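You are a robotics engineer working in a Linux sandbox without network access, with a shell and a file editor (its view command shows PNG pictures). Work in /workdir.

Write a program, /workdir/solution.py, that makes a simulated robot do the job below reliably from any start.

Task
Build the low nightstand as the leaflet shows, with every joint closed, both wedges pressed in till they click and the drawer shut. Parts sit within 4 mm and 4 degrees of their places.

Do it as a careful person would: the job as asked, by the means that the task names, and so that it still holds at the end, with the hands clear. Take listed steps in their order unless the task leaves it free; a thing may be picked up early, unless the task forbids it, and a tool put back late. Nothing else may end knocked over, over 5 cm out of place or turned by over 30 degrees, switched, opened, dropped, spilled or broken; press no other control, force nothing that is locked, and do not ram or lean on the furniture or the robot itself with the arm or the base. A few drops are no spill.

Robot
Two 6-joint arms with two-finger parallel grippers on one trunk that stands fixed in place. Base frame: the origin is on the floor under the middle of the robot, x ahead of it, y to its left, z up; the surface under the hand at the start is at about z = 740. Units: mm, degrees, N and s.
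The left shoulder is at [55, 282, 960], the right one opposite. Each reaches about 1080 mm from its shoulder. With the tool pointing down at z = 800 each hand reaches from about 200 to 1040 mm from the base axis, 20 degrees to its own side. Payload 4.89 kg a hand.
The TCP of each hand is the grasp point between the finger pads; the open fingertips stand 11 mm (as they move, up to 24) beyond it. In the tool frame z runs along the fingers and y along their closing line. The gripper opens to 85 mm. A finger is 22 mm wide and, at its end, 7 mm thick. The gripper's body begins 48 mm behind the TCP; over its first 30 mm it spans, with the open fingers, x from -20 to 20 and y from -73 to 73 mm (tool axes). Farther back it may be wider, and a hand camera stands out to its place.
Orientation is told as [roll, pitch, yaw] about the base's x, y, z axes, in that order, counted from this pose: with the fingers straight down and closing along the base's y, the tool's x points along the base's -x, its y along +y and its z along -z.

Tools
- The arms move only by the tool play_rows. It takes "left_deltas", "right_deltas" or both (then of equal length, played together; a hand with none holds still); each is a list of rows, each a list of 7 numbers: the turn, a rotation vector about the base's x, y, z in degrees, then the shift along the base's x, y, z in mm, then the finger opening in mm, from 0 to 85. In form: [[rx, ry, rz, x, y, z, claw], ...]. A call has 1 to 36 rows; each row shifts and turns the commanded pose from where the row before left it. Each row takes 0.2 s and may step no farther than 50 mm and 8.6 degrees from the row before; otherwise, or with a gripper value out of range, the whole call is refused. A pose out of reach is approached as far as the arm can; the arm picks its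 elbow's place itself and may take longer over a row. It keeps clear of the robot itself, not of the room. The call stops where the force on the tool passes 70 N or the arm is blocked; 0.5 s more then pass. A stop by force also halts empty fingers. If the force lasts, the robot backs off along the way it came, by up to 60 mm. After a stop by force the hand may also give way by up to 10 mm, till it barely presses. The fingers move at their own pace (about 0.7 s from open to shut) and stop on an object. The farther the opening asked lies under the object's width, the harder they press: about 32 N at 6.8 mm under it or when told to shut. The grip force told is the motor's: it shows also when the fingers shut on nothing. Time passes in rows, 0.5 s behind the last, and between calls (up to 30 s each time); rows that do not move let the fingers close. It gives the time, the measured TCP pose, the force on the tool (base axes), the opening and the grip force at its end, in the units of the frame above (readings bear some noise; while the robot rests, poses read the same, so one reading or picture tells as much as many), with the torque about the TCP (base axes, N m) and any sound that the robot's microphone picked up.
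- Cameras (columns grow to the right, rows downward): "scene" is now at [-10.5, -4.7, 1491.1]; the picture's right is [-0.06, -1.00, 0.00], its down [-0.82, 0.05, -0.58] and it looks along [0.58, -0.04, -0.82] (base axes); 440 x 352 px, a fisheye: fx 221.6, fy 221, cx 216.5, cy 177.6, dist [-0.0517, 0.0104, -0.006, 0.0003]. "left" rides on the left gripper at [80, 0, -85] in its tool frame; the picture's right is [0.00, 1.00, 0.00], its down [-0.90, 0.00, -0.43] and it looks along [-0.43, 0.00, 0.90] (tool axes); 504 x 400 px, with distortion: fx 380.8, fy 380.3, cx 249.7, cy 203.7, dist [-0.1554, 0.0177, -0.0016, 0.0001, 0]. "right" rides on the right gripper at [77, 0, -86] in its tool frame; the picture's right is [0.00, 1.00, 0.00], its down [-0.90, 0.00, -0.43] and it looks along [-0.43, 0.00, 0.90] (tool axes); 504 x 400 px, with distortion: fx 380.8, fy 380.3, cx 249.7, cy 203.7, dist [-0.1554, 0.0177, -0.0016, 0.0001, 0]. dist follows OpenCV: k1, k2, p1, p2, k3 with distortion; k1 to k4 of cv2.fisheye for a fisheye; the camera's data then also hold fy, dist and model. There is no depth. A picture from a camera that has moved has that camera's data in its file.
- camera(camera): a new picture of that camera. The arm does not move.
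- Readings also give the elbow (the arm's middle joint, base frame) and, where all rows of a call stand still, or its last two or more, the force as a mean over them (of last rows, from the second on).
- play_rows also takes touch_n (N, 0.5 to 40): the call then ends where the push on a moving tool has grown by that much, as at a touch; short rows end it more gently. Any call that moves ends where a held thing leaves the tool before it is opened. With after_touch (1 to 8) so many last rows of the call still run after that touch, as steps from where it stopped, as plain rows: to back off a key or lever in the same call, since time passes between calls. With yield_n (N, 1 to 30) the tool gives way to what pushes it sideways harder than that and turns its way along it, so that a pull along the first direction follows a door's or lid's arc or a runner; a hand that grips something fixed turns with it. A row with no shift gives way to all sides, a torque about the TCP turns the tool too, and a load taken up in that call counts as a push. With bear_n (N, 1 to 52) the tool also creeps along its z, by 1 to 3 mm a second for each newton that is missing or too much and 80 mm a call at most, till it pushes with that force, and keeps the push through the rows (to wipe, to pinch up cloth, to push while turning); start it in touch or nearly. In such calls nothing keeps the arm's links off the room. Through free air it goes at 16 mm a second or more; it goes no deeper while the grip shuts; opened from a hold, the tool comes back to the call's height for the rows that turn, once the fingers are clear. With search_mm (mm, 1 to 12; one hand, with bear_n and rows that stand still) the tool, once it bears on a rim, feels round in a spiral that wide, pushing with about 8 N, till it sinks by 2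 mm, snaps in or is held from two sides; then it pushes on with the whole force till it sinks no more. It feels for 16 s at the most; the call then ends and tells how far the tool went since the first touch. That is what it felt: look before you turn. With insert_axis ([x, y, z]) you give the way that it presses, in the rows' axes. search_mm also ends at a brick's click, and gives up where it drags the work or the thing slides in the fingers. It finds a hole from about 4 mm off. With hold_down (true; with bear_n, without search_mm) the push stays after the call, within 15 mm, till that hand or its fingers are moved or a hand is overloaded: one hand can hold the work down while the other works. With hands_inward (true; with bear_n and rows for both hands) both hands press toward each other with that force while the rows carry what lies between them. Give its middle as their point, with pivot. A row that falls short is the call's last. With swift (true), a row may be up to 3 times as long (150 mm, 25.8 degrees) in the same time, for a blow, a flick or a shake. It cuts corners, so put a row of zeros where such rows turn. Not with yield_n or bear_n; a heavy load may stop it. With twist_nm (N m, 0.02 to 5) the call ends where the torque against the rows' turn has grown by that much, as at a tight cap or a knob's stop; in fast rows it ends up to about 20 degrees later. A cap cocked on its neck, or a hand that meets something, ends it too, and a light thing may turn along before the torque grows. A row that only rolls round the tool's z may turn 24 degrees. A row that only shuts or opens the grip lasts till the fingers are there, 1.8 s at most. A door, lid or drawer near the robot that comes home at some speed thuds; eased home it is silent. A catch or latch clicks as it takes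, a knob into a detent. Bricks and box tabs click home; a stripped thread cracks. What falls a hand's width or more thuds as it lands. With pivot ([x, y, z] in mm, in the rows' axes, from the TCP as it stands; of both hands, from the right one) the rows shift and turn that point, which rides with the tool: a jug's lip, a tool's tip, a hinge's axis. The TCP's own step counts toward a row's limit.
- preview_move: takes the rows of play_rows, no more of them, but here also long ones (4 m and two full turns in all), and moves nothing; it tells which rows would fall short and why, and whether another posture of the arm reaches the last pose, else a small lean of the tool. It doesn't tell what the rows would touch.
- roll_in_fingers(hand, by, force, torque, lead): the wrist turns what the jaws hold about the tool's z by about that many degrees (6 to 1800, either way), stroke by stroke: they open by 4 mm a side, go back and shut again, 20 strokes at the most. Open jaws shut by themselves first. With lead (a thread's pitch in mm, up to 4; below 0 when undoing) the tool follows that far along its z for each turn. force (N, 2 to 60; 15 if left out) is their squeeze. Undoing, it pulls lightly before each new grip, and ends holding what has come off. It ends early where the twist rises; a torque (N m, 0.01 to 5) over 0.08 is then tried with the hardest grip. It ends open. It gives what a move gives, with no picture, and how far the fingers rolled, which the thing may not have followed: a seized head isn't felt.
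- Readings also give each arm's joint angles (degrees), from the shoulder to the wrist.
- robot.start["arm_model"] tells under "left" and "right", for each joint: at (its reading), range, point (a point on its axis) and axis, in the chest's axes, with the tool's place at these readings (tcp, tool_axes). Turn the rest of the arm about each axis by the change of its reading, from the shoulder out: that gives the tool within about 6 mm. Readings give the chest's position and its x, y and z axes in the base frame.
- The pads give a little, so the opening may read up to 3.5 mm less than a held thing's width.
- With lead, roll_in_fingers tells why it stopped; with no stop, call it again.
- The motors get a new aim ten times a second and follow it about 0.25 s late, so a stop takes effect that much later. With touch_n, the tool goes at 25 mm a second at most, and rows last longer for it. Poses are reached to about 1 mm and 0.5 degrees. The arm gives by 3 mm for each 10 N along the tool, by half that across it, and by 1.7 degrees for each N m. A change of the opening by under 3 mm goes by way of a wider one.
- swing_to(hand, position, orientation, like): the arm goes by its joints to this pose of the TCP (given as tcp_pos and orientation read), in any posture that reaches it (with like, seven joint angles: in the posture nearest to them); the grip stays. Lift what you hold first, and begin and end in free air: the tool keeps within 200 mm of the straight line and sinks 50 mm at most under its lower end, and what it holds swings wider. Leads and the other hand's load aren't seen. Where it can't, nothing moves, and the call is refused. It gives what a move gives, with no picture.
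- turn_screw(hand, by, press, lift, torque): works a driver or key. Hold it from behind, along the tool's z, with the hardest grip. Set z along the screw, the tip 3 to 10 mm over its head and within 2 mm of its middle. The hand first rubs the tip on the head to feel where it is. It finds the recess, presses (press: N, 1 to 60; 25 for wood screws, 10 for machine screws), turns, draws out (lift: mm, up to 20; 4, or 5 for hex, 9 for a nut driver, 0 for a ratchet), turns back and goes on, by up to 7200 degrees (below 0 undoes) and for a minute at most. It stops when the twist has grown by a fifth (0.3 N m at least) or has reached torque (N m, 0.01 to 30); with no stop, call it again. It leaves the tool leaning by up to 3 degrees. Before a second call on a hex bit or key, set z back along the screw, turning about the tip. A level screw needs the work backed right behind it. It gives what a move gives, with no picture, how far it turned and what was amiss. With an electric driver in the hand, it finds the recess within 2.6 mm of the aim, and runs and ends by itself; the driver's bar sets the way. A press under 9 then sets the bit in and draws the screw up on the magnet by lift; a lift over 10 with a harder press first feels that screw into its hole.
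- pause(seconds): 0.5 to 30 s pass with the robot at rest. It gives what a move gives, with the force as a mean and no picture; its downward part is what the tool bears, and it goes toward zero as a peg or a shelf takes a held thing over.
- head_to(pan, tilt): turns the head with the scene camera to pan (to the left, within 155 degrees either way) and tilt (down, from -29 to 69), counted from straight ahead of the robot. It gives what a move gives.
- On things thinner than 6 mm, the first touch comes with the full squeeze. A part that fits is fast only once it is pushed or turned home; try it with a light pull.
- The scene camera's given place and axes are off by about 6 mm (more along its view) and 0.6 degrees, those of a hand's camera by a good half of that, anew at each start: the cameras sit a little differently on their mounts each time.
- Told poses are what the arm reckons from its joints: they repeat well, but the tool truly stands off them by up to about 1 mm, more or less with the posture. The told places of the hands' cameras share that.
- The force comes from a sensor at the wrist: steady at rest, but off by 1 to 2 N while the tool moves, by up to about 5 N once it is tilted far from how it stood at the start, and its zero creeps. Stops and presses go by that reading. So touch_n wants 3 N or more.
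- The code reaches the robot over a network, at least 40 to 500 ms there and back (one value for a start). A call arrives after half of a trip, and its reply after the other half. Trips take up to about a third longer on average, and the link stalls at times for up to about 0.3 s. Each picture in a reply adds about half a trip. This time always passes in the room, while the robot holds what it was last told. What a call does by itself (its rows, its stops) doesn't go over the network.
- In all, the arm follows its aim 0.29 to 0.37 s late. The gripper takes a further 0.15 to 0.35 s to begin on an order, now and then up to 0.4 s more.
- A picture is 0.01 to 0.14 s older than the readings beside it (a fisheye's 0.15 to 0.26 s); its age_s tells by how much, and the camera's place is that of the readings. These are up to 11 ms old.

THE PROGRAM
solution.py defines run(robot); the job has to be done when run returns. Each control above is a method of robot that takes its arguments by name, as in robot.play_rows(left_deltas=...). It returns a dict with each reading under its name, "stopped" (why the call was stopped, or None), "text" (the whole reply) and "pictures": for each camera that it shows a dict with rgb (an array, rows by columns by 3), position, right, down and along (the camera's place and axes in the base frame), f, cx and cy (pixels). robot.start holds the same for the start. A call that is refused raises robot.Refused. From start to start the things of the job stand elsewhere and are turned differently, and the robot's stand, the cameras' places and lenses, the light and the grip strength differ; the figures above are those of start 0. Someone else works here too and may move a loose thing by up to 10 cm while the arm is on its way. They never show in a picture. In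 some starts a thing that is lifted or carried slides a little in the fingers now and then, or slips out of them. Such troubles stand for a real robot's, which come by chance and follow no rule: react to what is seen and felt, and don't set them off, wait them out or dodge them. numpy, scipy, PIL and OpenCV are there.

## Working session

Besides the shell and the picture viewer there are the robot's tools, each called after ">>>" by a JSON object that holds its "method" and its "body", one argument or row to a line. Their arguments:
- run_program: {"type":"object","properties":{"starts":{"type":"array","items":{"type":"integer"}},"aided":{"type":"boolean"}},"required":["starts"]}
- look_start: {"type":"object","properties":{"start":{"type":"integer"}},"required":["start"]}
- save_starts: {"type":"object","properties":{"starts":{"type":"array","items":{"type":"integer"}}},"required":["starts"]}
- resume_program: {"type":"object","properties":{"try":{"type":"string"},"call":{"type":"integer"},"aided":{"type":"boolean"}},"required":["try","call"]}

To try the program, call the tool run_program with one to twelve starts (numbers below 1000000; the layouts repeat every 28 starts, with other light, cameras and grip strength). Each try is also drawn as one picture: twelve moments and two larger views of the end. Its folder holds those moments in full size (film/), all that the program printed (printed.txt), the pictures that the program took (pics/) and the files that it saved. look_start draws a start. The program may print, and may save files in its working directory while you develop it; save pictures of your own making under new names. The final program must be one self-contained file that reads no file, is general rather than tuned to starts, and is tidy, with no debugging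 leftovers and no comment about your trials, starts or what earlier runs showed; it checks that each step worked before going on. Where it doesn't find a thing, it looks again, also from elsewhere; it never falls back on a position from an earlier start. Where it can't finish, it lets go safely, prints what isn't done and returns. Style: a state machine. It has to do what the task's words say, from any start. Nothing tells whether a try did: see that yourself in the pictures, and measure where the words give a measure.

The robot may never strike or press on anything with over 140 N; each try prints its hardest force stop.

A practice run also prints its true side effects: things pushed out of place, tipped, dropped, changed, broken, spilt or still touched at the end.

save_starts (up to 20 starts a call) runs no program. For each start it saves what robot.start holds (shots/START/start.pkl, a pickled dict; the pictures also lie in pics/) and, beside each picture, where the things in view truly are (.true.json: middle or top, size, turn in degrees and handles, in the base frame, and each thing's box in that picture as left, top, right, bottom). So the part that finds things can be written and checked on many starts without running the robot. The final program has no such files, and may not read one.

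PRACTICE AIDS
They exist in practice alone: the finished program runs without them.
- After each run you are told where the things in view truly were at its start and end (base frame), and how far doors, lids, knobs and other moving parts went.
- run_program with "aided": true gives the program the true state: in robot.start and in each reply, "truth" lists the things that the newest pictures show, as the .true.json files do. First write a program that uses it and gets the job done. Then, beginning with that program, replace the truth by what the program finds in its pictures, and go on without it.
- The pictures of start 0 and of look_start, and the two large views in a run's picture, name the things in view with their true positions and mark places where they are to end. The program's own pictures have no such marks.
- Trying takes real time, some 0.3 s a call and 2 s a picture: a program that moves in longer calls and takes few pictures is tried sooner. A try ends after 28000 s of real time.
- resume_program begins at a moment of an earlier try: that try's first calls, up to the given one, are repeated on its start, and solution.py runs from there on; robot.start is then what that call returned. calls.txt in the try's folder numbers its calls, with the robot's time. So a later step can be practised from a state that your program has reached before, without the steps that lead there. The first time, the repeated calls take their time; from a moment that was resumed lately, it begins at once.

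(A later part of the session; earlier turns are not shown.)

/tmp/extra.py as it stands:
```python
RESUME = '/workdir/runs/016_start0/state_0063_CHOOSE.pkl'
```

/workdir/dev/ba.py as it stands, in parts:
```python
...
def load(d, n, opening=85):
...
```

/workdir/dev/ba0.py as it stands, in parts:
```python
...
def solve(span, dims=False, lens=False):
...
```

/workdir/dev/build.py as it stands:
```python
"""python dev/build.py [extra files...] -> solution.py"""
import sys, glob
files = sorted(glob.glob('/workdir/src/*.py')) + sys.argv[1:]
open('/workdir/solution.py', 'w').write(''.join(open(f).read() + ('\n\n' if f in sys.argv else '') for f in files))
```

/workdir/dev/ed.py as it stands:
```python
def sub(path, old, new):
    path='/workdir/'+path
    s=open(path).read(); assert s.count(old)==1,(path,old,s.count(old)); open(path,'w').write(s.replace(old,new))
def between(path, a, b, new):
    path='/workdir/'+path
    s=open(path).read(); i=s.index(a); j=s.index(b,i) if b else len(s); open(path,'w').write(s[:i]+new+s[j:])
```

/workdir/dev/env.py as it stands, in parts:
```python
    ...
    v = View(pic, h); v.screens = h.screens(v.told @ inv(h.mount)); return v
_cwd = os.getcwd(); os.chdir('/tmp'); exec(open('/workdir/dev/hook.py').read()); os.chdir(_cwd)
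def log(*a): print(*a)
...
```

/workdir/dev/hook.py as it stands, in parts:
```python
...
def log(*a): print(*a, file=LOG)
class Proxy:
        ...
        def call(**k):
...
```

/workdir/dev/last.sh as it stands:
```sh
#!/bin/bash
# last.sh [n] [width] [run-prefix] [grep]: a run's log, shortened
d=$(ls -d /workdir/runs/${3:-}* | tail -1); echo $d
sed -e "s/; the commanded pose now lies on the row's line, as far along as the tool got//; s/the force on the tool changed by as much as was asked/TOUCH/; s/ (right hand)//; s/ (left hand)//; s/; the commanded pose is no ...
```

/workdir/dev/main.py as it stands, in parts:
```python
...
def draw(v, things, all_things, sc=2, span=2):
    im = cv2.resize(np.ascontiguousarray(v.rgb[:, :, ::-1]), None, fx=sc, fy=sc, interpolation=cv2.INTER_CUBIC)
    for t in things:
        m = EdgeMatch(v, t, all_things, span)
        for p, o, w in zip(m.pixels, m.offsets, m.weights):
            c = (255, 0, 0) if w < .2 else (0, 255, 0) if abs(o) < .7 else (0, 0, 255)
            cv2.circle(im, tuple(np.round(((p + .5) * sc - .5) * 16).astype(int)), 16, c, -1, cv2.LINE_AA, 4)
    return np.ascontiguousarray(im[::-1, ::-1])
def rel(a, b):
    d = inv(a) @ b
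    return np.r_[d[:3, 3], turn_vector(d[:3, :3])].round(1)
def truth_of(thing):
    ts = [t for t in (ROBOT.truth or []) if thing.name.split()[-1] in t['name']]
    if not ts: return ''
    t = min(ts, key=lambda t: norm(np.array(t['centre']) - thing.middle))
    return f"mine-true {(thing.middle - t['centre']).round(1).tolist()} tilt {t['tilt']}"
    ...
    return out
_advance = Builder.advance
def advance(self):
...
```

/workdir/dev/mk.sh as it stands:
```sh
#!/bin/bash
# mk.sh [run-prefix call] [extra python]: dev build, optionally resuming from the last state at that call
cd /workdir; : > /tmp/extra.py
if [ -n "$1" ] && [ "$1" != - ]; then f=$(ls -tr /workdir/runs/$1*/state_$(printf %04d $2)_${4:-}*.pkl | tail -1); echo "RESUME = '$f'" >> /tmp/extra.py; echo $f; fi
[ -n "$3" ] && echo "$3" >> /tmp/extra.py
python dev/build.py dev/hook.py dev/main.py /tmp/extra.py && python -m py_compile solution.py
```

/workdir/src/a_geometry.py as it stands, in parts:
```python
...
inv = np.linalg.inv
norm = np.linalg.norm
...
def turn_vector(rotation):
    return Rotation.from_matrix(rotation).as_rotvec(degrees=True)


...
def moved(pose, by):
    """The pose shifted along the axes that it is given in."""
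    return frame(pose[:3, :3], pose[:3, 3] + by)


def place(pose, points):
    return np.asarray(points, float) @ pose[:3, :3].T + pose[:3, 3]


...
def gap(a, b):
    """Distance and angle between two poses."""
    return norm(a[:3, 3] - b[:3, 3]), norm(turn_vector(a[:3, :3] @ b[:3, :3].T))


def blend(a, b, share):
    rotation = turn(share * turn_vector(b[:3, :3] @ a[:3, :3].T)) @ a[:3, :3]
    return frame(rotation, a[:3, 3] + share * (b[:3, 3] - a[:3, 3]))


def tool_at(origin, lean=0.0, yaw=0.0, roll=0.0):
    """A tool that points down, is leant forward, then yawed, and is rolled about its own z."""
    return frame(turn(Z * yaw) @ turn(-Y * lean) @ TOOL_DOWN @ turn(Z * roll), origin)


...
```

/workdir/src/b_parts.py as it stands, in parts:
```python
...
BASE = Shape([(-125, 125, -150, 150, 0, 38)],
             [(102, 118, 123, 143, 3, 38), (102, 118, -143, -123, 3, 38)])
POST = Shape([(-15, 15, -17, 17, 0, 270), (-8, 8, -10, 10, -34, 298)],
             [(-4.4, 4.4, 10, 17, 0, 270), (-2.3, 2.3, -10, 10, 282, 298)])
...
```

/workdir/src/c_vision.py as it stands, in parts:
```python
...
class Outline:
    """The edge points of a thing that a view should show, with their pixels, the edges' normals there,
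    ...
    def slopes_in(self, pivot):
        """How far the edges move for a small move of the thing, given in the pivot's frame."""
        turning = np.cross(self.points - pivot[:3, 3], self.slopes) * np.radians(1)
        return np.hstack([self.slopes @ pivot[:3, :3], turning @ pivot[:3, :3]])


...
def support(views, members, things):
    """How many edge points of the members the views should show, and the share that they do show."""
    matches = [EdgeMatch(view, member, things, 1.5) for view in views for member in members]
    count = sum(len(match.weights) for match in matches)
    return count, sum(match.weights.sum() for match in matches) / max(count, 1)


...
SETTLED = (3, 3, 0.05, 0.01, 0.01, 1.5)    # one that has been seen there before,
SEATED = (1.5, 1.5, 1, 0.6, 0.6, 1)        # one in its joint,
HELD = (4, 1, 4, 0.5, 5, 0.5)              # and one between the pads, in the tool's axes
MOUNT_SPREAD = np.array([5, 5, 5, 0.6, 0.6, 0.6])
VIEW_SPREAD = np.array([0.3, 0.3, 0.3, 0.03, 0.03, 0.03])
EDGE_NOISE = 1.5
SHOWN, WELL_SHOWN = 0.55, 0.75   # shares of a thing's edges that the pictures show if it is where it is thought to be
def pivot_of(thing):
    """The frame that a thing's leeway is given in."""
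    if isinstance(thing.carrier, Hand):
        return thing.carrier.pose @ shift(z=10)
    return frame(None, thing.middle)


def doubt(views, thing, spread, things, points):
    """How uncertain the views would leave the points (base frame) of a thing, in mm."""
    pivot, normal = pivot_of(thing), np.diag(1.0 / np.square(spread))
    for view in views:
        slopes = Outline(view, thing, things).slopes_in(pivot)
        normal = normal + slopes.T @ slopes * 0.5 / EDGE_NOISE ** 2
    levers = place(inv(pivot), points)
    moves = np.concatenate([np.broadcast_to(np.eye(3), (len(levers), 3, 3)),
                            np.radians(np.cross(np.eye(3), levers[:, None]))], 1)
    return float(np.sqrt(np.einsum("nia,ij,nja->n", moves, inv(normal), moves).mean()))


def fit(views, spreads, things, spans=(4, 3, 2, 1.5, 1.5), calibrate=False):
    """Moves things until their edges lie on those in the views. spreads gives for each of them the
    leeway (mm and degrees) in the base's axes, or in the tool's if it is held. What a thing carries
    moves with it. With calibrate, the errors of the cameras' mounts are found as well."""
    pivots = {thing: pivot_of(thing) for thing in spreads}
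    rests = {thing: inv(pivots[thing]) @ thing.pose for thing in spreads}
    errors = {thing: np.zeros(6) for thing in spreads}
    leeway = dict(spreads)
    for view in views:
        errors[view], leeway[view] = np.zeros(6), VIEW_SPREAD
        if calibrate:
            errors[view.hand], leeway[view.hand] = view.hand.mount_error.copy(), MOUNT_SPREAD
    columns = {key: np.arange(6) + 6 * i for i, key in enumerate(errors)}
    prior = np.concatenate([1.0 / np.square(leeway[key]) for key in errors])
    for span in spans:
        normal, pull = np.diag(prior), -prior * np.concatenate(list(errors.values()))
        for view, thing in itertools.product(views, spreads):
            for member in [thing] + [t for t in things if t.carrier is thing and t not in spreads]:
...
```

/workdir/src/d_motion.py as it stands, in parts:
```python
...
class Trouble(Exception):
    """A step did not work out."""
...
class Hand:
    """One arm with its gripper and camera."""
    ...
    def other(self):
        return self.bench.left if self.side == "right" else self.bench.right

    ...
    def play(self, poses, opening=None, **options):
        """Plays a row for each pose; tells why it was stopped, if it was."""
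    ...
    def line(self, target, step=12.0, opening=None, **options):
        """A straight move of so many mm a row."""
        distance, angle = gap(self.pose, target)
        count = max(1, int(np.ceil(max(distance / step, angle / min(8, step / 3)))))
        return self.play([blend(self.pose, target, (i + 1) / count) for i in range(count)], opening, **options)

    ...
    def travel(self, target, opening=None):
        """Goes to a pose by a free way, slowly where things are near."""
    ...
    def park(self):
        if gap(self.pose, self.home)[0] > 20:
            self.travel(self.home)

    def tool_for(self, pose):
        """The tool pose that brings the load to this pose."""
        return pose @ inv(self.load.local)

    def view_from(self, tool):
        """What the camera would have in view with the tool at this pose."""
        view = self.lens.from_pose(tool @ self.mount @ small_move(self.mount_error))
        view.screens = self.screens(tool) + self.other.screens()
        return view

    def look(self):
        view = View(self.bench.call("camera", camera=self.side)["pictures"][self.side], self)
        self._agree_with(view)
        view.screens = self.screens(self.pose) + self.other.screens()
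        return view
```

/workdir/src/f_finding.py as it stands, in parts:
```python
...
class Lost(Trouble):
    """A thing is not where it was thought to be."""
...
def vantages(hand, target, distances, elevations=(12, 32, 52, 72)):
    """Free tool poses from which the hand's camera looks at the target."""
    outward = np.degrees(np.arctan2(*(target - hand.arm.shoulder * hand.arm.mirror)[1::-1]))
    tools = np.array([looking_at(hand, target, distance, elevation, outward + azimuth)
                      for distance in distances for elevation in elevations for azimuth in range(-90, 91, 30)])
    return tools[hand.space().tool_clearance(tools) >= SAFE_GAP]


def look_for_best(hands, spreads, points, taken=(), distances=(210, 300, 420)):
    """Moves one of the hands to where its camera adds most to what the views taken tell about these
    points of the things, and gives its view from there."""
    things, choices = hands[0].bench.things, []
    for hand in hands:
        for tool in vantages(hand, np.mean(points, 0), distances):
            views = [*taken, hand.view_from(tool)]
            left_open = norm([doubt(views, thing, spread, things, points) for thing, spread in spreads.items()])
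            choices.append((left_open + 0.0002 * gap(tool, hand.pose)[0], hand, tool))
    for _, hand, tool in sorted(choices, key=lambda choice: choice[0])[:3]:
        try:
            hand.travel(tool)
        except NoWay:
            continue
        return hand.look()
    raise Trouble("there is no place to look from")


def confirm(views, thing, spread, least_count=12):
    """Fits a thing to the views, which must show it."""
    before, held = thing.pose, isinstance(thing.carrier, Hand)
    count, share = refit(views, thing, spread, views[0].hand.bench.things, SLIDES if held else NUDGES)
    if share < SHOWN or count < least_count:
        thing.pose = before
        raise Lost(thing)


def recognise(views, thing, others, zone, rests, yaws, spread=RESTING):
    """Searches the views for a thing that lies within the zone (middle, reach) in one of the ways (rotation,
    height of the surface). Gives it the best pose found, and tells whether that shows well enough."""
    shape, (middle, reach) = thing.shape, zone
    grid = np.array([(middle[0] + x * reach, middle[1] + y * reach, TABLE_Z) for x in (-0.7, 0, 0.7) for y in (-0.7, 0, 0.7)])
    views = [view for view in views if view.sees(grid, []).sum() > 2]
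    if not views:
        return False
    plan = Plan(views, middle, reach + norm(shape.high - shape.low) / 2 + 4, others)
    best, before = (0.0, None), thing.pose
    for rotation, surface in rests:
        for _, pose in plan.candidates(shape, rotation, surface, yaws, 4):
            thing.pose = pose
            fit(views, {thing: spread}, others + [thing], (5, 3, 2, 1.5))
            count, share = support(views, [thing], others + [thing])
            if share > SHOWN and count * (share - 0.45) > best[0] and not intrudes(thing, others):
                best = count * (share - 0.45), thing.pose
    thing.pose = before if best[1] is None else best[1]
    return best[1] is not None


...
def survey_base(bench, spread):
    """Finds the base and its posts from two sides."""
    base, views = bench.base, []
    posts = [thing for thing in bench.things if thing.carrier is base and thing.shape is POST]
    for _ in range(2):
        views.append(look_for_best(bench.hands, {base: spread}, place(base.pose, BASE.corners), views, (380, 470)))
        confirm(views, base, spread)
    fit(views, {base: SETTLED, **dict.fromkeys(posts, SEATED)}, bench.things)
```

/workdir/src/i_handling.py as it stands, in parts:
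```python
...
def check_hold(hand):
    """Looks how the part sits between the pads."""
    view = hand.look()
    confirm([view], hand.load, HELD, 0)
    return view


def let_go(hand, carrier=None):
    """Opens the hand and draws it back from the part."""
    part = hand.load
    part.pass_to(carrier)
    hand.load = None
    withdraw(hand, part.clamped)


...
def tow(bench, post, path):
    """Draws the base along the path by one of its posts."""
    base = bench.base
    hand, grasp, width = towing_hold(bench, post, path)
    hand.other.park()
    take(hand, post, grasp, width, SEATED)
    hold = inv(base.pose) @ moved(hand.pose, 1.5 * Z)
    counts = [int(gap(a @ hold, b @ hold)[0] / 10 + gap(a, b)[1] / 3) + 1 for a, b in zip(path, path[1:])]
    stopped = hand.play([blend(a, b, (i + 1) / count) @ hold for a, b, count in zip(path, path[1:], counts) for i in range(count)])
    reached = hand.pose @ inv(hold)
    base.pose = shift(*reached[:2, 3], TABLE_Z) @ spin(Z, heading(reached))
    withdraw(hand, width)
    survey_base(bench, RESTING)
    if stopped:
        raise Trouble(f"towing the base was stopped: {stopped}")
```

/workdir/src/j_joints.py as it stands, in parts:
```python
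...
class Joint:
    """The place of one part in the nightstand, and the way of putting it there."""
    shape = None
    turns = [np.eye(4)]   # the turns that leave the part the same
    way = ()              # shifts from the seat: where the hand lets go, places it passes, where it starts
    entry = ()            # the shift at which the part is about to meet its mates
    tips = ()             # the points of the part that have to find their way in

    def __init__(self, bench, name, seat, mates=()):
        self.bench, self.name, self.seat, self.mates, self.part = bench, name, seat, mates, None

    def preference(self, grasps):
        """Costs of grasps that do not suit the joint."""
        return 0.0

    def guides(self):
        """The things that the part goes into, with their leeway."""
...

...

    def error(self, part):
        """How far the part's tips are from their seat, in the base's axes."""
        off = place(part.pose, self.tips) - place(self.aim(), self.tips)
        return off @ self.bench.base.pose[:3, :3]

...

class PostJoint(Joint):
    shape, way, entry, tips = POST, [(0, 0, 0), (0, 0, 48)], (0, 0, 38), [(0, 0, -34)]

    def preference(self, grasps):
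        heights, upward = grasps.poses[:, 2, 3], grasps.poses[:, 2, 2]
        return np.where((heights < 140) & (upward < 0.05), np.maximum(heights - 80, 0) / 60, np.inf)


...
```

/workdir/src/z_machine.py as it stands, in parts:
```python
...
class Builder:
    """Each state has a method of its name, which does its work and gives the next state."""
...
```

View /tmp/a.png

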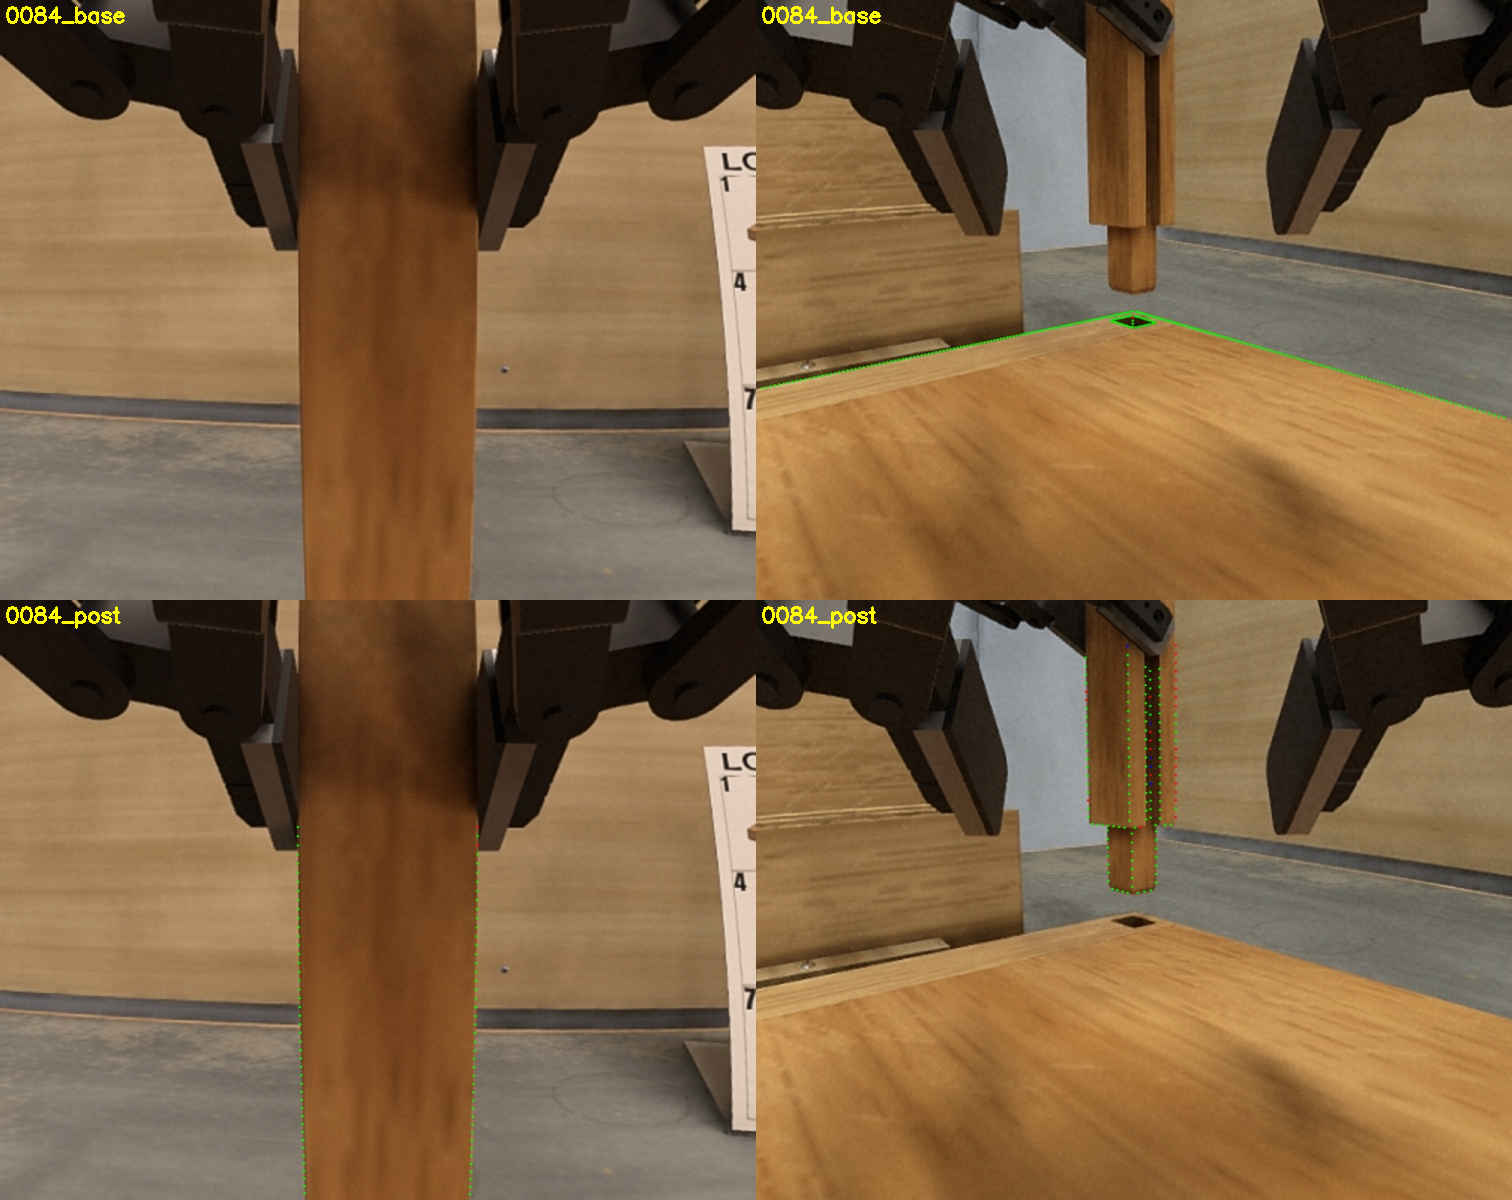

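```bash
cd /workdir; cat > /tmp/e.py <<'E'
import sys; sys.path.insert(0,'/workdir/dev')
from ed import *
sub('src/c_vision.py', "VIEW_SPREAD = np.array([0.3, 0.3, 0.3, 0.03, 0.03, 0.03])", "VIEW_SPREAD = np.array([0.8, 0.8, 0.8, 0.08, 0.08, 0.08])")
between('src/c_vision.py', 'def doubt(', 'def fit(', '''def knowledge(view, spreads, things):
    """What a view tells about small moves of the things, whatever its own error: an information matrix."""
    blocks = []
    for i, thing in enumerate(spreads):
        outline = Outline(view, thing, things)
        blocks.append(np.zeros((len(outline.points), 6 * len(spreads) + 6)))
        blocks[-1][:, 6 * i:6 * i + 6], blocks[-1][:, -6:] = outline.slopes_in(pivot_of(thing)), outline.slopes_in(view.pose)
    normal = np.vstack(blocks).T @ np.vstack(blocks) * 0.5 / EDGE_NOISE ** 2
    return normal[:-6, :-6] - normal[:-6, -6:] @ np.linalg.solve(normal[-6:, -6:] + np.diag(VIEW_SPREAD ** -2), normal[-6:, :-6])


class Question:
    """Where points of the first of some things are, as against the nearest of the others if there are any.
    The rows of scales weigh the directions: each is a direction over the error that it tolerates."""

    def __init__(self, spreads, things, points, scales=np.eye(3)):
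        self.spreads, self.things, self.points = spreads, things, np.asarray(points)
        self.known = np.diag(np.concatenate(list(spreads.values())) ** -2.0)
        asked, *others = spreads
        moves = np.zeros((len(points), 3, len(spreads), 6))
        for move, point in zip(moves, self.points):
            nearest = sorted(others, key=lambda other: norm(other.middle - point))[:1]
            for thing, sign in zip([asked, *nearest], (1, -1)):
                axes, lever = pivot_of(thing)[:3, :3], point - pivot_of(thing)[:3, 3]
                move[:, list(spreads).index(thing)] = sign * np.hstack([axes, np.radians(np.cross(axes.T, lever).T)])
        self.moves = (scales @ moves.reshape(len(points), 3, -1)).reshape(-1, len(self.known))

    def add(self, view):
        self.known = self.known + knowledge(view, self.spreads, self.things)

    def doubt(self, view=None):
        """The uncertainty that is left, or would be with a further view, as a share of what is tolerated."""
        known = self.known + (knowledge(view, self.spreads, self.things) if view else 0)
        return float(np.sqrt(np.sum(self.moves @ inv(known) * self.moves) / len(self.points)))


''')
sub('src/c_vision.py', "errors[view], leeway[view] = np.zeros(6), VIEW_SPREAD", "errors[view], leeway[view] = view.own_error, VIEW_SPREAD")
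between('src/f_finding.py', 'def look_for_best(', 'def confirm(', '''def look_into(question, hands, good_enough, most, distances=(210, 300, 420)):
    """Takes views from where they tell most, till the question's doubt is small enough or they add little."""
    views = []
    choices = [(hand, tool) for hand in hands for tool in vantages(hand, question.points.mean(0), distances)]
    while choices and len(views) < most and question.doubt() > good_enough:
        doubts = np.array([question.doubt(hand.view_from(tool)) for hand, tool in choices])
        best = int(np.argmin(doubts * [1 + gap(tool, hand.pose)[0] / 5000 for hand, tool in choices]))
        if doubts[best] > 0.9 * question.doubt():
            break
        hand, tool = choices.pop(best)
        try:
            if hand.other in hands:
                hand.other.park()
            hand.travel(tool)
        except NoWay:
            continue
        views.append(hand.look())
        question.add(views[-1])
    return views


''')
sub('src/f_finding.py', 'def recognise(views', '''def confirm_all(views, spreads):
    """Fits several things to the views together."""
    things, before = views[0].hand.bench.things, {thing: thing.local for thing in spreads}
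    fit(views, spreads, things, (6, 4, 3, 2, 1.5))
    for thing, spread in spreads.items():
        count, share = support(views, [thing], things)
        if share < WELL_SHOWN and count > 12:
            thing.local = before[thing]
            confirm(views, thing, spread)
    fit(views, spreads, things)


def recognise(views''')
between('src/f_finding.py', '    base, views = bench.base, []', None, '''    base = bench.base
    posts = [thing for thing in bench.things if thing.carrier is base and thing.shape is POST]
    views = look_into(Question({base: spread}, bench.things, place(base.pose, BASE.corners)), bench.hands, 0, 2, (380, 470))
    if not views:
        raise Lost(base)
    confirm(views, base, spread)
    fit(views, {base: SETTLED, **dict.fromkeys(posts, SEATED)}, bench.things)
''')
between('src/j_joints.py', '    def error(self', 'class PostJoint', '''    def error(self, part, by=(0, 0, 0)):
        """How far the part's tips are from the seat so shifted, in the base's axes."""
        return (place(part.pose, self.tips) - place(self.aim(by), self.tips)) @ self.bench.base.pose[:3, :3]

    def measure(self, hand):
        """Finds how the held part stands to its mates, with the other hand's camera too if need be."""
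        spreads = {hand.load: HELD, **self.guides()}
        views = [check_hold(hand)]
        question = Question(spreads, self.bench.things, place(hand.load.pose, self.tips),
                            self.bench.base.pose[:3, :3].T / np.array(self.play)[:, None])
        question.add(views[0])
        confirm_all(views + look_into(question, [hand.other], 0.3, 3), spreads)

    def align(self, hand, by):
        """Brings the held part to the seat so shifted, as exactly as the arm can."""
        hand.glide(hand.tool_for(self.aim(by)), 5)
        for _ in range(4):
            if np.abs(self.error(hand.load, by) / self.play).max() < 0.35:
                return
            pose, aim = hand.load.pose, self.aim(by)
            pose = blend(pose, aim, 0.5) if len(self.tips) > 1 else pose
            hand.glide(hand.tool_for(moved(pose, (place(aim, self.tips) - place(pose, self.tips)).mean(0))), 5)

    def make(self, hand):
        part = hand.load
        hand.travel(hand.tool_for(self.aim(self.way[-1])))
        for _ in range(4):
            self.measure(hand)
            self.align(hand, self.entry)
            start = hand.pose
            if self.insert(hand, part):
                break
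            hand.glide(start, 6)
        else:
            raise Trouble(f"the {self.name} does not go in")
        let_go(hand, self.bench.base)
        self.part = part
        self.finish(hand)

    def insert(self, hand, part):
        """Lowers the part till it bears, and tells whether it is then as deep as it should be."""
        for push in (6, 12):
            depth = self.error(part, self.way[0])[:, 2].mean()
            if depth > 1.5:
                hand.line(moved(hand.pose, -(depth + 3) * Z), 4, touch_n=push)
        return self.error(part, self.way[0])[:, 2].mean() < 2.5

    def finish(self, hand):
        pass


''')
sub('src/j_joints.py', "    tips = ()             # the points of the part that have to find their way in\n", "    tips = ()             # the points of the part that have to find their way in\n    play = (1, 1, 4)      # and by how much they may miss it\n")
sub('dev/main.py', "_advance = Builder.advance", '''_confirm_all = confirm_all
def confirm_all(views, spreads):
    before = {t: (t.pose, pivot_of(t)) for t in spreads}; things = views[0].hand.bench.things
    try: _confirm_all(views, spreads)
    finally:
        for t, (p, v) in before.items():
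            log('   ALL', t.name, len(views), 'n=%d share=%.2f' % support(views, [t], things), 'moved', rel(v, t.pose @ inv(p) @ v), truth_of(t))
        log('   view errors', [v.own_error.round(1).tolist()[:3] for v in views])
        cv2.imwrite(f'ov/{ROBOT.n:04d}_all.jpg', np.hstack([draw(v, list(spreads), things) for v in views]))
_look_into = look_into
def look_into(q, *a):
    d = q.doubt(); t0 = time.process_time(); views = _look_into(q, *a); log('   doubt %.2f -> %.2f with %d views, %.1fs' % (d, q.doubt(), len(views), time.process_time() - t0)); return views
_glide = Hand.glide
def glide(self, *a, **k):
    _glide(self, *a, **k)
    f = sys._getframe(1)
    if f.f_code.co_name == 'align': log('      align', f.f_locals['self'].error(self.load, f.f_locals['by']).round(2).tolist())
Hand.glide = glide
_advance = Builder.advance''')
E
python /tmp/e.py; dev/mk.sh 018 80 "" JOIN
```

```text
/workdir/runs/018_start0/state_0080_JOIN.pkl
```

>>> {"method": "resume_program", "body": {
  "try": "018_start0",
  "call": 80,
  "aided": true
}}

```text
start 0: the program ran to its end; ended at 291 s after 57 calls; force stops 0; side effects: low post is still touched; picture: runs/019_start0/film.png
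truly, at the start (base frame, mm): nightstand base middle [954.0, -114.0, 759.0], turned -86.0 degrees; grooved post middle [923.0, -309.0, 755.0], turned -90.0 degrees; left side arm middle [781.0, -579.0, 765.0], turned 148.0 degrees; grooved post middle [899.0, -381.0, 755.0], turned -89.0 degrees; right side arm middle [951.0, -552.0, 765.0], turned 29.0 degrees; back board middle [900.0, 97.0, 791.0], turned 0.0 degrees; back board middle [900.0, 147.0, 791.0], turned 0.0 degrees; back board middle [900.0, 197.0, 791.0], turned 0.0 degrees; lugged top panel middle [900.0, 247.0, 861.0], turned 0.0 degrees; oak-fronted drawer box middle [919.0, 404.0, 790.0], turned 173.0 degrees; walnut wedge middle [753.0, -80.0, 765.0], turned -90.0 degrees; walnut wedge middle [753.0, -140.0, 765.0], turned -90.0 degrees
truly, at the end (base frame, mm): nightstand base middle [954.0, -114.0, 759.0], turned -86.0 degrees; grooved post middle [1073.0, -239.0, 909.0], turned 94.0 degrees; grooved post middle [1052.0, 27.0, 948.0], turned -86.0 degrees; back board middle [900.0, 97.0, 791.0], turned 0.0 degrees; back board middle [900.0, 147.0, 791.0], turned 0.0 degrees; back board middle [900.0, 197.0, 791.0], turned 0.0 degrees; lugged top panel middle [900.0, 247.0, 861.0], turned 0.0 degrees; oak-fronted drawer box middle [919.0, 404.0, 790.0], turned 173.0 degrees; walnut wedge middle [753.0, -80.0, 765.0], turned -90.0 degrees
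JOIN: the left post does not go in
calls 137 t 291.3 made 1
```

```bash
cd /workdir; dev/last.sh 90 200 019 '^(##|!!|   |Trace|  File|[A-Z])|stopped|leant'
```

```text
/workdir/runs/019_start0
## 80 JOIN left post
   FIT post 1 n=84 share=0.97 moved [ 4.8 -0.  -8.8  0.   1.1 -0. ] mine-true [1.3 -1.9 -0.7] tilt 1
   doubt 6.42 -> 0.82 with 3 views 0.6s
   ALL post 4 n=474 share=0.91 moved [-0.9  1.2 -1.2  0.5  0.1  0.3] mine-true [0.6 -0.8 0.8] tilt 1
   ALL base 4 n=1047 share=0.96 moved [-0.1  0.6  0.   0.  -0.  -0.1] mine-true [0.1 -0.2 -0.0] tilt 0
   view errors [[1.3 -0.0 -0.3] [-0.4 -0.1 -0.1] [-0.6 -0.4 -0.4] [-0.2 -0.2 -0.1]]
      align [[-0.38 0.47 0.11]]
      align [[-0.49 0.38 -0.09]]
      align [[-0.49 0.38 -0.09]]
      align [[-0.39 0.37 -0.09]]
      align [[-0.38 0.47 -0.09]]
94 t=232.0 {'touch_n': 6} Lx11 d=[0.0 0.0 -40.9] c=0 -> [1047.9 25.3 889.3] [-0.3 -61.9 4.1] F[4.3 3.8 -0.9] M[-0.23 -0.1 -0.51] w=33.9 g=31.4 ["stopped in row 11: TOUCH"]
95 t=233.6 {'touch_n': 12} Lx3 d=[0.0 0.0 -11.6] c=0 -> [1047.9 25.7 888.3] [-0.8 -62.4 4.6] F[5.5 3.1 -1.5] M[-0.25 -0.25 -0.46] w=33.9 g=31.9 ["stopped in row 3: TOUCH"]
   FIT post 1 n=85 share=0.97 moved [ 0.1 -0.8 -0.1 -0.  -1.1 -0. ] mine-true [0.4 -0.8 0.4] tilt 0
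   doubt 6.55 -> 0.83 with 3 views 0.6s
   ALL post 4 n=477 share=0.91 moved [-0.4  1.1 -0.2  0.4  0.3  0.2] mine-true [0.7 -0.2 0.5] tilt 0
   ALL base 4 n=1072 share=0.95 moved [-0.1  0.3  0.   0.  -0.   0.1] mine-true [0.0 0.1 -0.0] tilt 0
   view errors [[1.2 -0.0 -0.0] [-0.1 -0.0 -0.0] [-0.5 -0.3 -0.5] [-0.4 -0.0 -0.2]]
      align [[-1.35 0.73 -0.4]]
      align [[-1.35 0.73 -0.4]]
      align [[-1.35 0.73 -0.4]]
      align [[-1.13 0.92 0.3]]
      align [[-1.13 0.92 0.2]]
109 t=251.7 {'touch_n': 6} Lx11 d=[0.0 0.0 -41.2] c=0 -> [1048.2 25.5 915.9] [0.4 -60.9 3.9] F[3.8 3.9 -0.8] M[-0.24 -0.16 -0.45] w=33.9 g=31.6 ["stopped in row 4: TOUCH"]
110 t=253.3 {'touch_n': 12} Lx10 d=[0.0 0.0 -38.6] c=0 -> [1048.2 25.8 915.6] [0.2 -61.2 4.1] F[3.6 4.0 -0.4] M[-0.24 -0.09 -0.48] w=33.9 g=32.1 ["stopped in row 5: TOUCH"]
   FIT post 1 n=82 share=0.97 moved [-0.2 -1.   0.4 -0.1  1.5  0. ] mine-true [0.7 -0.9 0.4] tilt 2
   doubt 6.51 -> 0.83 with 3 views 0.5s
   ALL post 4 n=471 share=0.87 moved [ 0.3  0.7  0.1 -0.1 -0.1  0.1] mine-true [0.5 -0.7 0.9] tilt 2
   ALL base 4 n=1066 share=0.95 moved [ 0.  -0.1  0.   0.  -0.  -0. ] mine-true [0.1 0.0 -0.0] tilt 0
   view errors [[1.0 0.0 -0.0] [-0.1 -0.0 0.2] [-0.3 -0.4 -0.5] [-0.4 -0.2 -0.2]]
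      align [[-0.15 -0.03 -0.31]]
   FIT post 1 n=85 share=0.97 moved [ 0.2 -0.8 -0.3  0.  -1.4 -0.1] mine-true [-0.2 -0.7 1.3] tilt 1
   doubt 6.55 -> 0.87 with 3 views 0.4s
   ALL post 4 n=453 share=0.91 moved [-0.3  0.9  0.1  0.1  0.4  0.1] mine-true [0.3 0.1 0.5] tilt 1
   ALL base 4 n=1089 share=0.95 moved [-0.1 -0.1  0.   0.  -0.   0. ] mine-true [0.0 -0.0 -0.0] tilt 0
   view errors [[1.3 -0.0 -0.1] [-0.3 -0.1 -0.1] [-0.6 -0.3 -0.5] [-0.2 -0.1 -0.2]]
      align [[-0.3 1.35 -0.45]]
      align [[-0.63 1.45 0.04]]
      align [[-0.49 0.54 -0.36]]
      align [[-0.83 -0.04 -0.06]]
      align [[-0.72 0.15 0.44]]
136 t=289.4 {'touch_n': 12} Lx8 d=[0.0 0.0 -30.4] c=0 -> [1047.5 25.4 891.5] [-0.4 -61.8 4.6] F[5.8 3.6 -1.1] M[-0.24 -0.16 -0.52] w=33.9 g=32.1 ["stopped in row 8: TOUCH"]
!! TROUBLE the left post does not go in
## 137 RECOVER left post
```

```bash
cd /workdir; grep -A12 -n '^10[34] ' runs/019_start0/log.txt | cut -c1-220 | head -14; cat > /tmp/x.py <<'E'
def until(b): return True
def after(B):
    b = B.bench; h = b.left; j = B.joint
    h.travel(h.tool_for(j.aim((0, 0, 70))))
    goal = h.pose
    def err(): return np.r_[h.pose[:3, 3] - goal[:3, 3], turn_vector(h.pose[:3, :3] @ goal[:3, :3].T), (place(h.pose @ h.load.local, j.tips) - place(goal @ h.load.local, j.tips))[0]].round(2)
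    for name, away in (('diag', (4, 4, 6)), ('anti', (-4, -4, 6)), ('up', (0, 0, 10))):
        for k in range(3):
            h.play([moved(goal, away), moved(goal, np.array(away) / 2), goal]); log('E', name, err())
    for name, away in (('diag', (4, 4, 6)), ('anti', (-4, -4, 6))):
        aim = goal
        for k in range(5):
            h.play([moved(aim, away), moved(aim, away), moved(aim, np.array(away) / 2), aim]); log('E corr', name, err())
            aim = goal @ inv(h.pose) @ aim
    for k in range(3):
        h.play([goal] * 6); log('E still', err())
    for k in range(3):
        h.play([moved(goal, (0, 1.0, 0))] * 6); log('E still y+1', err())
    for k in range(4):
        h.play([moved(goal, (0, 0, -6 * (k + 1)))] ); log('E down', err())
E
dev/mk.sh 018 80 "$(cat /tmp/x.py)" JOIN
```

```text
35:103 t=243.3 camera{'camera': 'right'} 
36-   doubt 6.55 -> 0.83 with 3 views, 0.6s
37-   ALL post 4 n=477 share=0.91 moved [-0.4  1.1 -0.2  0.4  0.3  0.2] mine-true [0.7, -0.2, 0.5] tilt 0
38-   ALL base 4 n=1072 share=0.95 moved [-0.1  0.3  0.   0.  -0.   0.1] mine-true [0.0, 0.1, -0.0] tilt 0
39-   view errors [[1.2, -0.0, -0.0], [-0.1, -0.0, -0.0], [-0.5, -0.3, -0.5], [-0.4, -0.0, -0.2]]
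40:104 t=245.9  Lx1 d=[1.3, 0.1, 0.5] c=0 -> [1047.8, 25.1, 917.9] [0.7, -60.6, 3.7] F[3.0, 3.9, -1.0] M[-0.2, 0.08, -0.47] w=33.9 g=32.0 ['left hand out of reach, approached as far as the arm can: row 1 (row 1: joint 3 
41-      align [[-1.35, 0.73, -0.4]]
42-105 t=247.1  Lx1 d=[1.4, -0.6, 0.4] c=0 -> [1047.8, 25.1, 917.9] [0.7, -60.6, 3.7] F[3.1, 3.9, -1.5] M[-0.21, 0.02, -0.45] w=33.9 g=31.6 
43-      align [[-1.35, 0.73, -0.4]]
44-106 t=248.1  Lx1 d=[1.4, -0.6, 0.4] c=0 -> [1047.8, 25.1, 917.9] [0.7, -60.6, 3.7] F[2.8, 3.9, -1.1] M[-0.2, 0.05, -0.47] w=33.9 g=32.0 
45-      align [[-1.35, 0.73, -0.4]]
46-107 t=249.2  Lx1 d=[1.4, -0.6, 0.4] c=0 -> [1048.0, 25.3, 918.6] [0.7, -60.6, 3.7] F[3.2, 3.9, -1.2] M[-0.2, 0.07, -0.47] w=33.9 g=32.1 
47-      align [[-1.13, 0.92, 0.3]]
48-108 t=250.3  Lx1 d=[1.2, -0.8, -0.3] c=0 -> [1048.0, 25.3, 918.5] [0.7, -60.6, 3.7] F[3.2, 4.0, -1.0] M[-0.21, 0.09, -0.46] w=33.9 g=31.3 
/workdir/runs/018_start0/state_0080_JOIN.pkl
```

>>> {"method": "resume_program", "body": {
  "try": "018_start0",
  "call": 80
}}

```text
start 0: the program ran to its end; ended at 254 s after 30 calls; force stops 0; side effects: low post is still touched; picture: runs/020_start0/film.png
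truly, at the start (base frame, mm): nightstand base middle [954.0, -114.0, 759.0], turned -86.0 degrees; grooved post middle [923.0, -309.0, 755.0], turned -90.0 degrees; left side arm middle [781.0, -579.0, 765.0], turned 148.0 degrees; grooved post middle [899.0, -381.0, 755.0], turned -89.0 degrees; right side arm middle [951.0, -552.0, 765.0], turned 29.0 degrees; back board middle [900.0, 97.0, 791.0], turned 0.0 degrees; back board middle [900.0, 147.0, 791.0], turned 0.0 degrees; back board middle [900.0, 197.0, 791.0], turned 0.0 degrees; lugged top panel middle [900.0, 247.0, 861.0], turned 0.0 degrees; oak-fronted drawer box middle [919.0, 404.0, 790.0], turned 173.0 degrees; walnut wedge middle [753.0, -80.0, 765.0], turned -90.0 degrees; walnut wedge middle [753.0, -140.0, 765.0], turned -90.0 degrees
truly, at the end (base frame, mm): nightstand base middle [954.0, -114.0, 759.0], turned -86.0 degrees; grooved post middle [1073.0, -239.0, 909.0], turned 94.0 degrees; left side arm middle [781.0, -579.0, 765.0], turned 148.0 degrees; grooved post middle [1044.0, 26.0, 957.0], turned -86.0 degrees; right side arm middle [951.0, -552.0, 765.0], turned 29.0 degrees; back board middle [900.0, 97.0, 791.0], turned 0.0 degrees; back board middle [900.0, 147.0, 791.0], turned 0.0 degrees; back board middle [900.0, 197.0, 791.0], turned 0.0 degrees; lugged top panel middle [900.0, 247.0, 861.0], turned 0.0 degrees; oak-fronted drawer box middle [919.0, 404.0, 790.0], turned 173.0 degrees; walnut wedge middle [753.0, -140.0, 765.0], turned -90.0 degrees
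calls 110 t 254.3 made 1
```

```bash
cd /workdir; dev/last.sh 90 200 020 '^E'
```

```text
/workdir/runs/020_start0
E diag [ 0.1   0.2  -0.5   0.    0.    0.1   0.1   0.23 -0.5 ]
E diag [0.4  0.1  0.2  0.   0.   0.1  0.4  0.13 0.2 ]
E diag [-0.2  -0.3  -0.2   0.    0.    0.1  -0.2  -0.27 -0.2 ]
E anti [-0.7   0.1  -0.3   0.    0.    0.1  -0.7   0.13 -0.3 ]
E anti [ 0.7   0.1   0.8  -0.05 -0.    0.01  0.71 -0.02  0.8 ]
E anti [-0.7  -0.3   0.1   0.    0.    0.1  -0.7  -0.27  0.1 ]
E up [ 0.4  -0.3  -0.3  -0.05 -0.   -0.49  0.41 -0.56 -0.3 ]
E up [0.1  0.4  0.1  0.49 0.03 0.07 0.02 1.61 0.1 ]
E up [ 0.3   0.3  -0.3  -0.07 -0.41  0.03  1.28  0.14 -0.18]
E corr diag [-0.4   0.   -0.1  -0.01  0.2   0.   -0.88 -0.04 -0.16]
E corr diag [ 0.5  -0.4   0.5  -0.08 -0.31  0.03  1.24 -0.58  0.59]
E corr diag [ 0.    0.9  -0.6  -0.02  0.3  -0.   -0.72  0.85 -0.68]
E corr diag [-0.6  -0.9   0.6  -0.08 -0.21  0.03 -0.1  -1.09  0.66]
E corr diag [ 0.8   0.5  -0.7   0.41 -0.27 -0.    1.46  1.5  -0.61]
E corr anti [-0.2  -0.2   0.1  -0.02  0.3  -0.   -0.92 -0.25  0.02]
E corr anti [ 0.4   0.2   0.3  -0.09 -0.11  0.03  0.66 -0.01  0.33]
E corr anti [-0.1   0.   -0.6   0.18 -0.49 -0.04  1.08  0.43 -0.45]
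E corr anti [ 0.2  -0.3  -0.1   0.23  0.32 -0.07 -0.56  0.23 -0.18]
E corr anti [-0.8   0.9  -0.2  -0.39 -0.13 -0.1  -0.48 -0.06 -0.16]
E still [-0.1  -0.1   0.2  -0.39 -0.13 -0.1   0.22 -1.06  0.24]
E still [ 0.1  -0.1  -0.2   0.17  0.41 -0.05 -0.9   0.3  -0.31]
E still [ 0.2  -0.2   0.2   0.11 -0.09  0.37  0.42  0.16  0.23]
E still y+1 [-0.4   1.2   0.5   0.11 -0.09 -0.13 -0.17  1.42  0.53]
E still y+1 [ 0.9   0.9  -0.1   0.1   0.01 -0.13  0.88  1.1  -0.1 ]
E still y+1 [-0.1   1.3   0.2  -0.4   0.07 -0.09 -0.27  0.3   0.18]
E down [ 0.    0.4  -6.1   0.1   0.01  0.37 -0.02  0.74 -6.1 ]
E down [  0.1   -0.4  -12.4    0.1    0.01  -0.13   0.08  -0.2  -12.4 ]
E down [ -0.6   -0.4  -17.6    0.09   0.11  -0.13  -0.86  -0.21 -17.63]
E down [ -0.1   -0.1  -24.4    0.1    0.01  -0.13  -0.12   0.1  -24.4 ]
```

```bash
cd /workdir; grep '^104 ' runs/019_start0/log.txt | cut -c130-500; cat > /tmp/x.py <<'E'
def until(b): return True
def after(B):
    b = B.bench; h = b.right
    h.travel(tool_at((800, -350, 1000), 30, 20))
    def go(name, rows, **k):
        a = h.pose; r = b.call('play_rows', right_deltas=[list(map(float, x)) + [85.] for x in rows], **k)
        log('E', name, np.sum(rows, 0), '->', turn_vector(h.pose[:3, :3] @ a[:3, :3].T), h.pose[:3, 3] - a[:3, 3], r['right_tcp_pos'], r['right_orientation'])
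    for v in (0, 0, .2, .2, .4, .4, .6, .6, .8, 1, 1.3, -.4, -.4, -.4, -.7, -.7): go('x', [[0, 0, 0, v, 0, 0]])
    for v in (.3, .3, .3, .7, .7, -.3, -.3, -.3): go('y', [[0, 0, 0, 0, v, 0]])
    for v in (.1, .1, .2, .2, .3, .3, .4, .7, .8, -.2, -.3): go('rz', [[0, 0, v, 0, 0, 0]])
    for v in (.2, .3, .7): go('rx', [[v, 0, 0, 0, 0, 0]])
    go('multi', [[0, 0, .2, .3, 0, 0]] * 10); go('multi', [[0, 0, -.13, -.23, 0, 0]] * 10)
    for k in range(4): go('down', [[0, 0, 0, 0, 0, -4]] * 3, touch_n=10)
E
dev/mk.sh 014 26 "$(cat /tmp/x.py)" CHOOSE
```

```text
=32.0 ['left hand out of reach, approached as far as the arm can: row 1 (row 1: joint 3 at its end (1 is at the shoulder); short by 3.0 mm and 1.0 degrees)']
/workdir/runs/014_start0/state_0026_CHOOSE.pkl
```

>>> {"method": "resume_program", "body": {
  "try": "014_start0",
  "call": 26
}}

```text
start 0: the program ran to its end; ended at 95 s after 45 calls; force stops 0; side effects: none; picture: runs/021_start0/film.png
truly, at the start (base frame, mm): nightstand base middle [954.0, -114.0, 759.0], turned -86.0 degrees; grooved post middle [923.0, -309.0, 755.0], turned -90.0 degrees; left side arm middle [781.0, -579.0, 765.0], turned 148.0 degrees; grooved post middle [899.0, -381.0, 755.0], turned -89.0 degrees; right side arm middle [951.0, -552.0, 765.0], turned 29.0 degrees; back board middle [900.0, 97.0, 791.0], turned 0.0 degrees; back board middle [900.0, 147.0, 791.0], turned 0.0 degrees; back board middle [900.0, 197.0, 791.0], turned 0.0 degrees; lugged top panel middle [900.0, 247.0, 861.0], turned 0.0 degrees; oak-fronted drawer box middle [919.0, 404.0, 790.0], turned 173.0 degrees; walnut wedge middle [753.0, -80.0, 765.0], turned -90.0 degrees; walnut wedge middle [753.0, -140.0, 765.0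], turned -90.0 degrees
truly, at the end (base frame, mm): nightstand base middle [954.0, -114.0, 759.0], turned -86.0 degrees; grooved post middle [923.0, -309.0, 755.0], turned -90.0 degrees; left side arm middle [781.0, -579.0, 765.0], turned 148.0 degrees; grooved post middle [899.0, -381.0, 755.0], turned -89.0 degrees; right side arm middle [951.0, -552.0, 765.0], turned 29.0 degrees; back board middle [900.0, 97.0, 791.0], turned 0.0 degrees; back board middle [900.0, 147.0, 791.0], turned 0.0 degrees; back board middle [900.0, 197.0, 791.0], turned 0.0 degrees; lugged top panel middle [900.0, 247.0, 861.0], turned 0.0 degrees; oak-fronted drawer box middle [919.0, 404.0, 790.0], turned 173.0 degrees
calls 71 t 94.7 made 0
```

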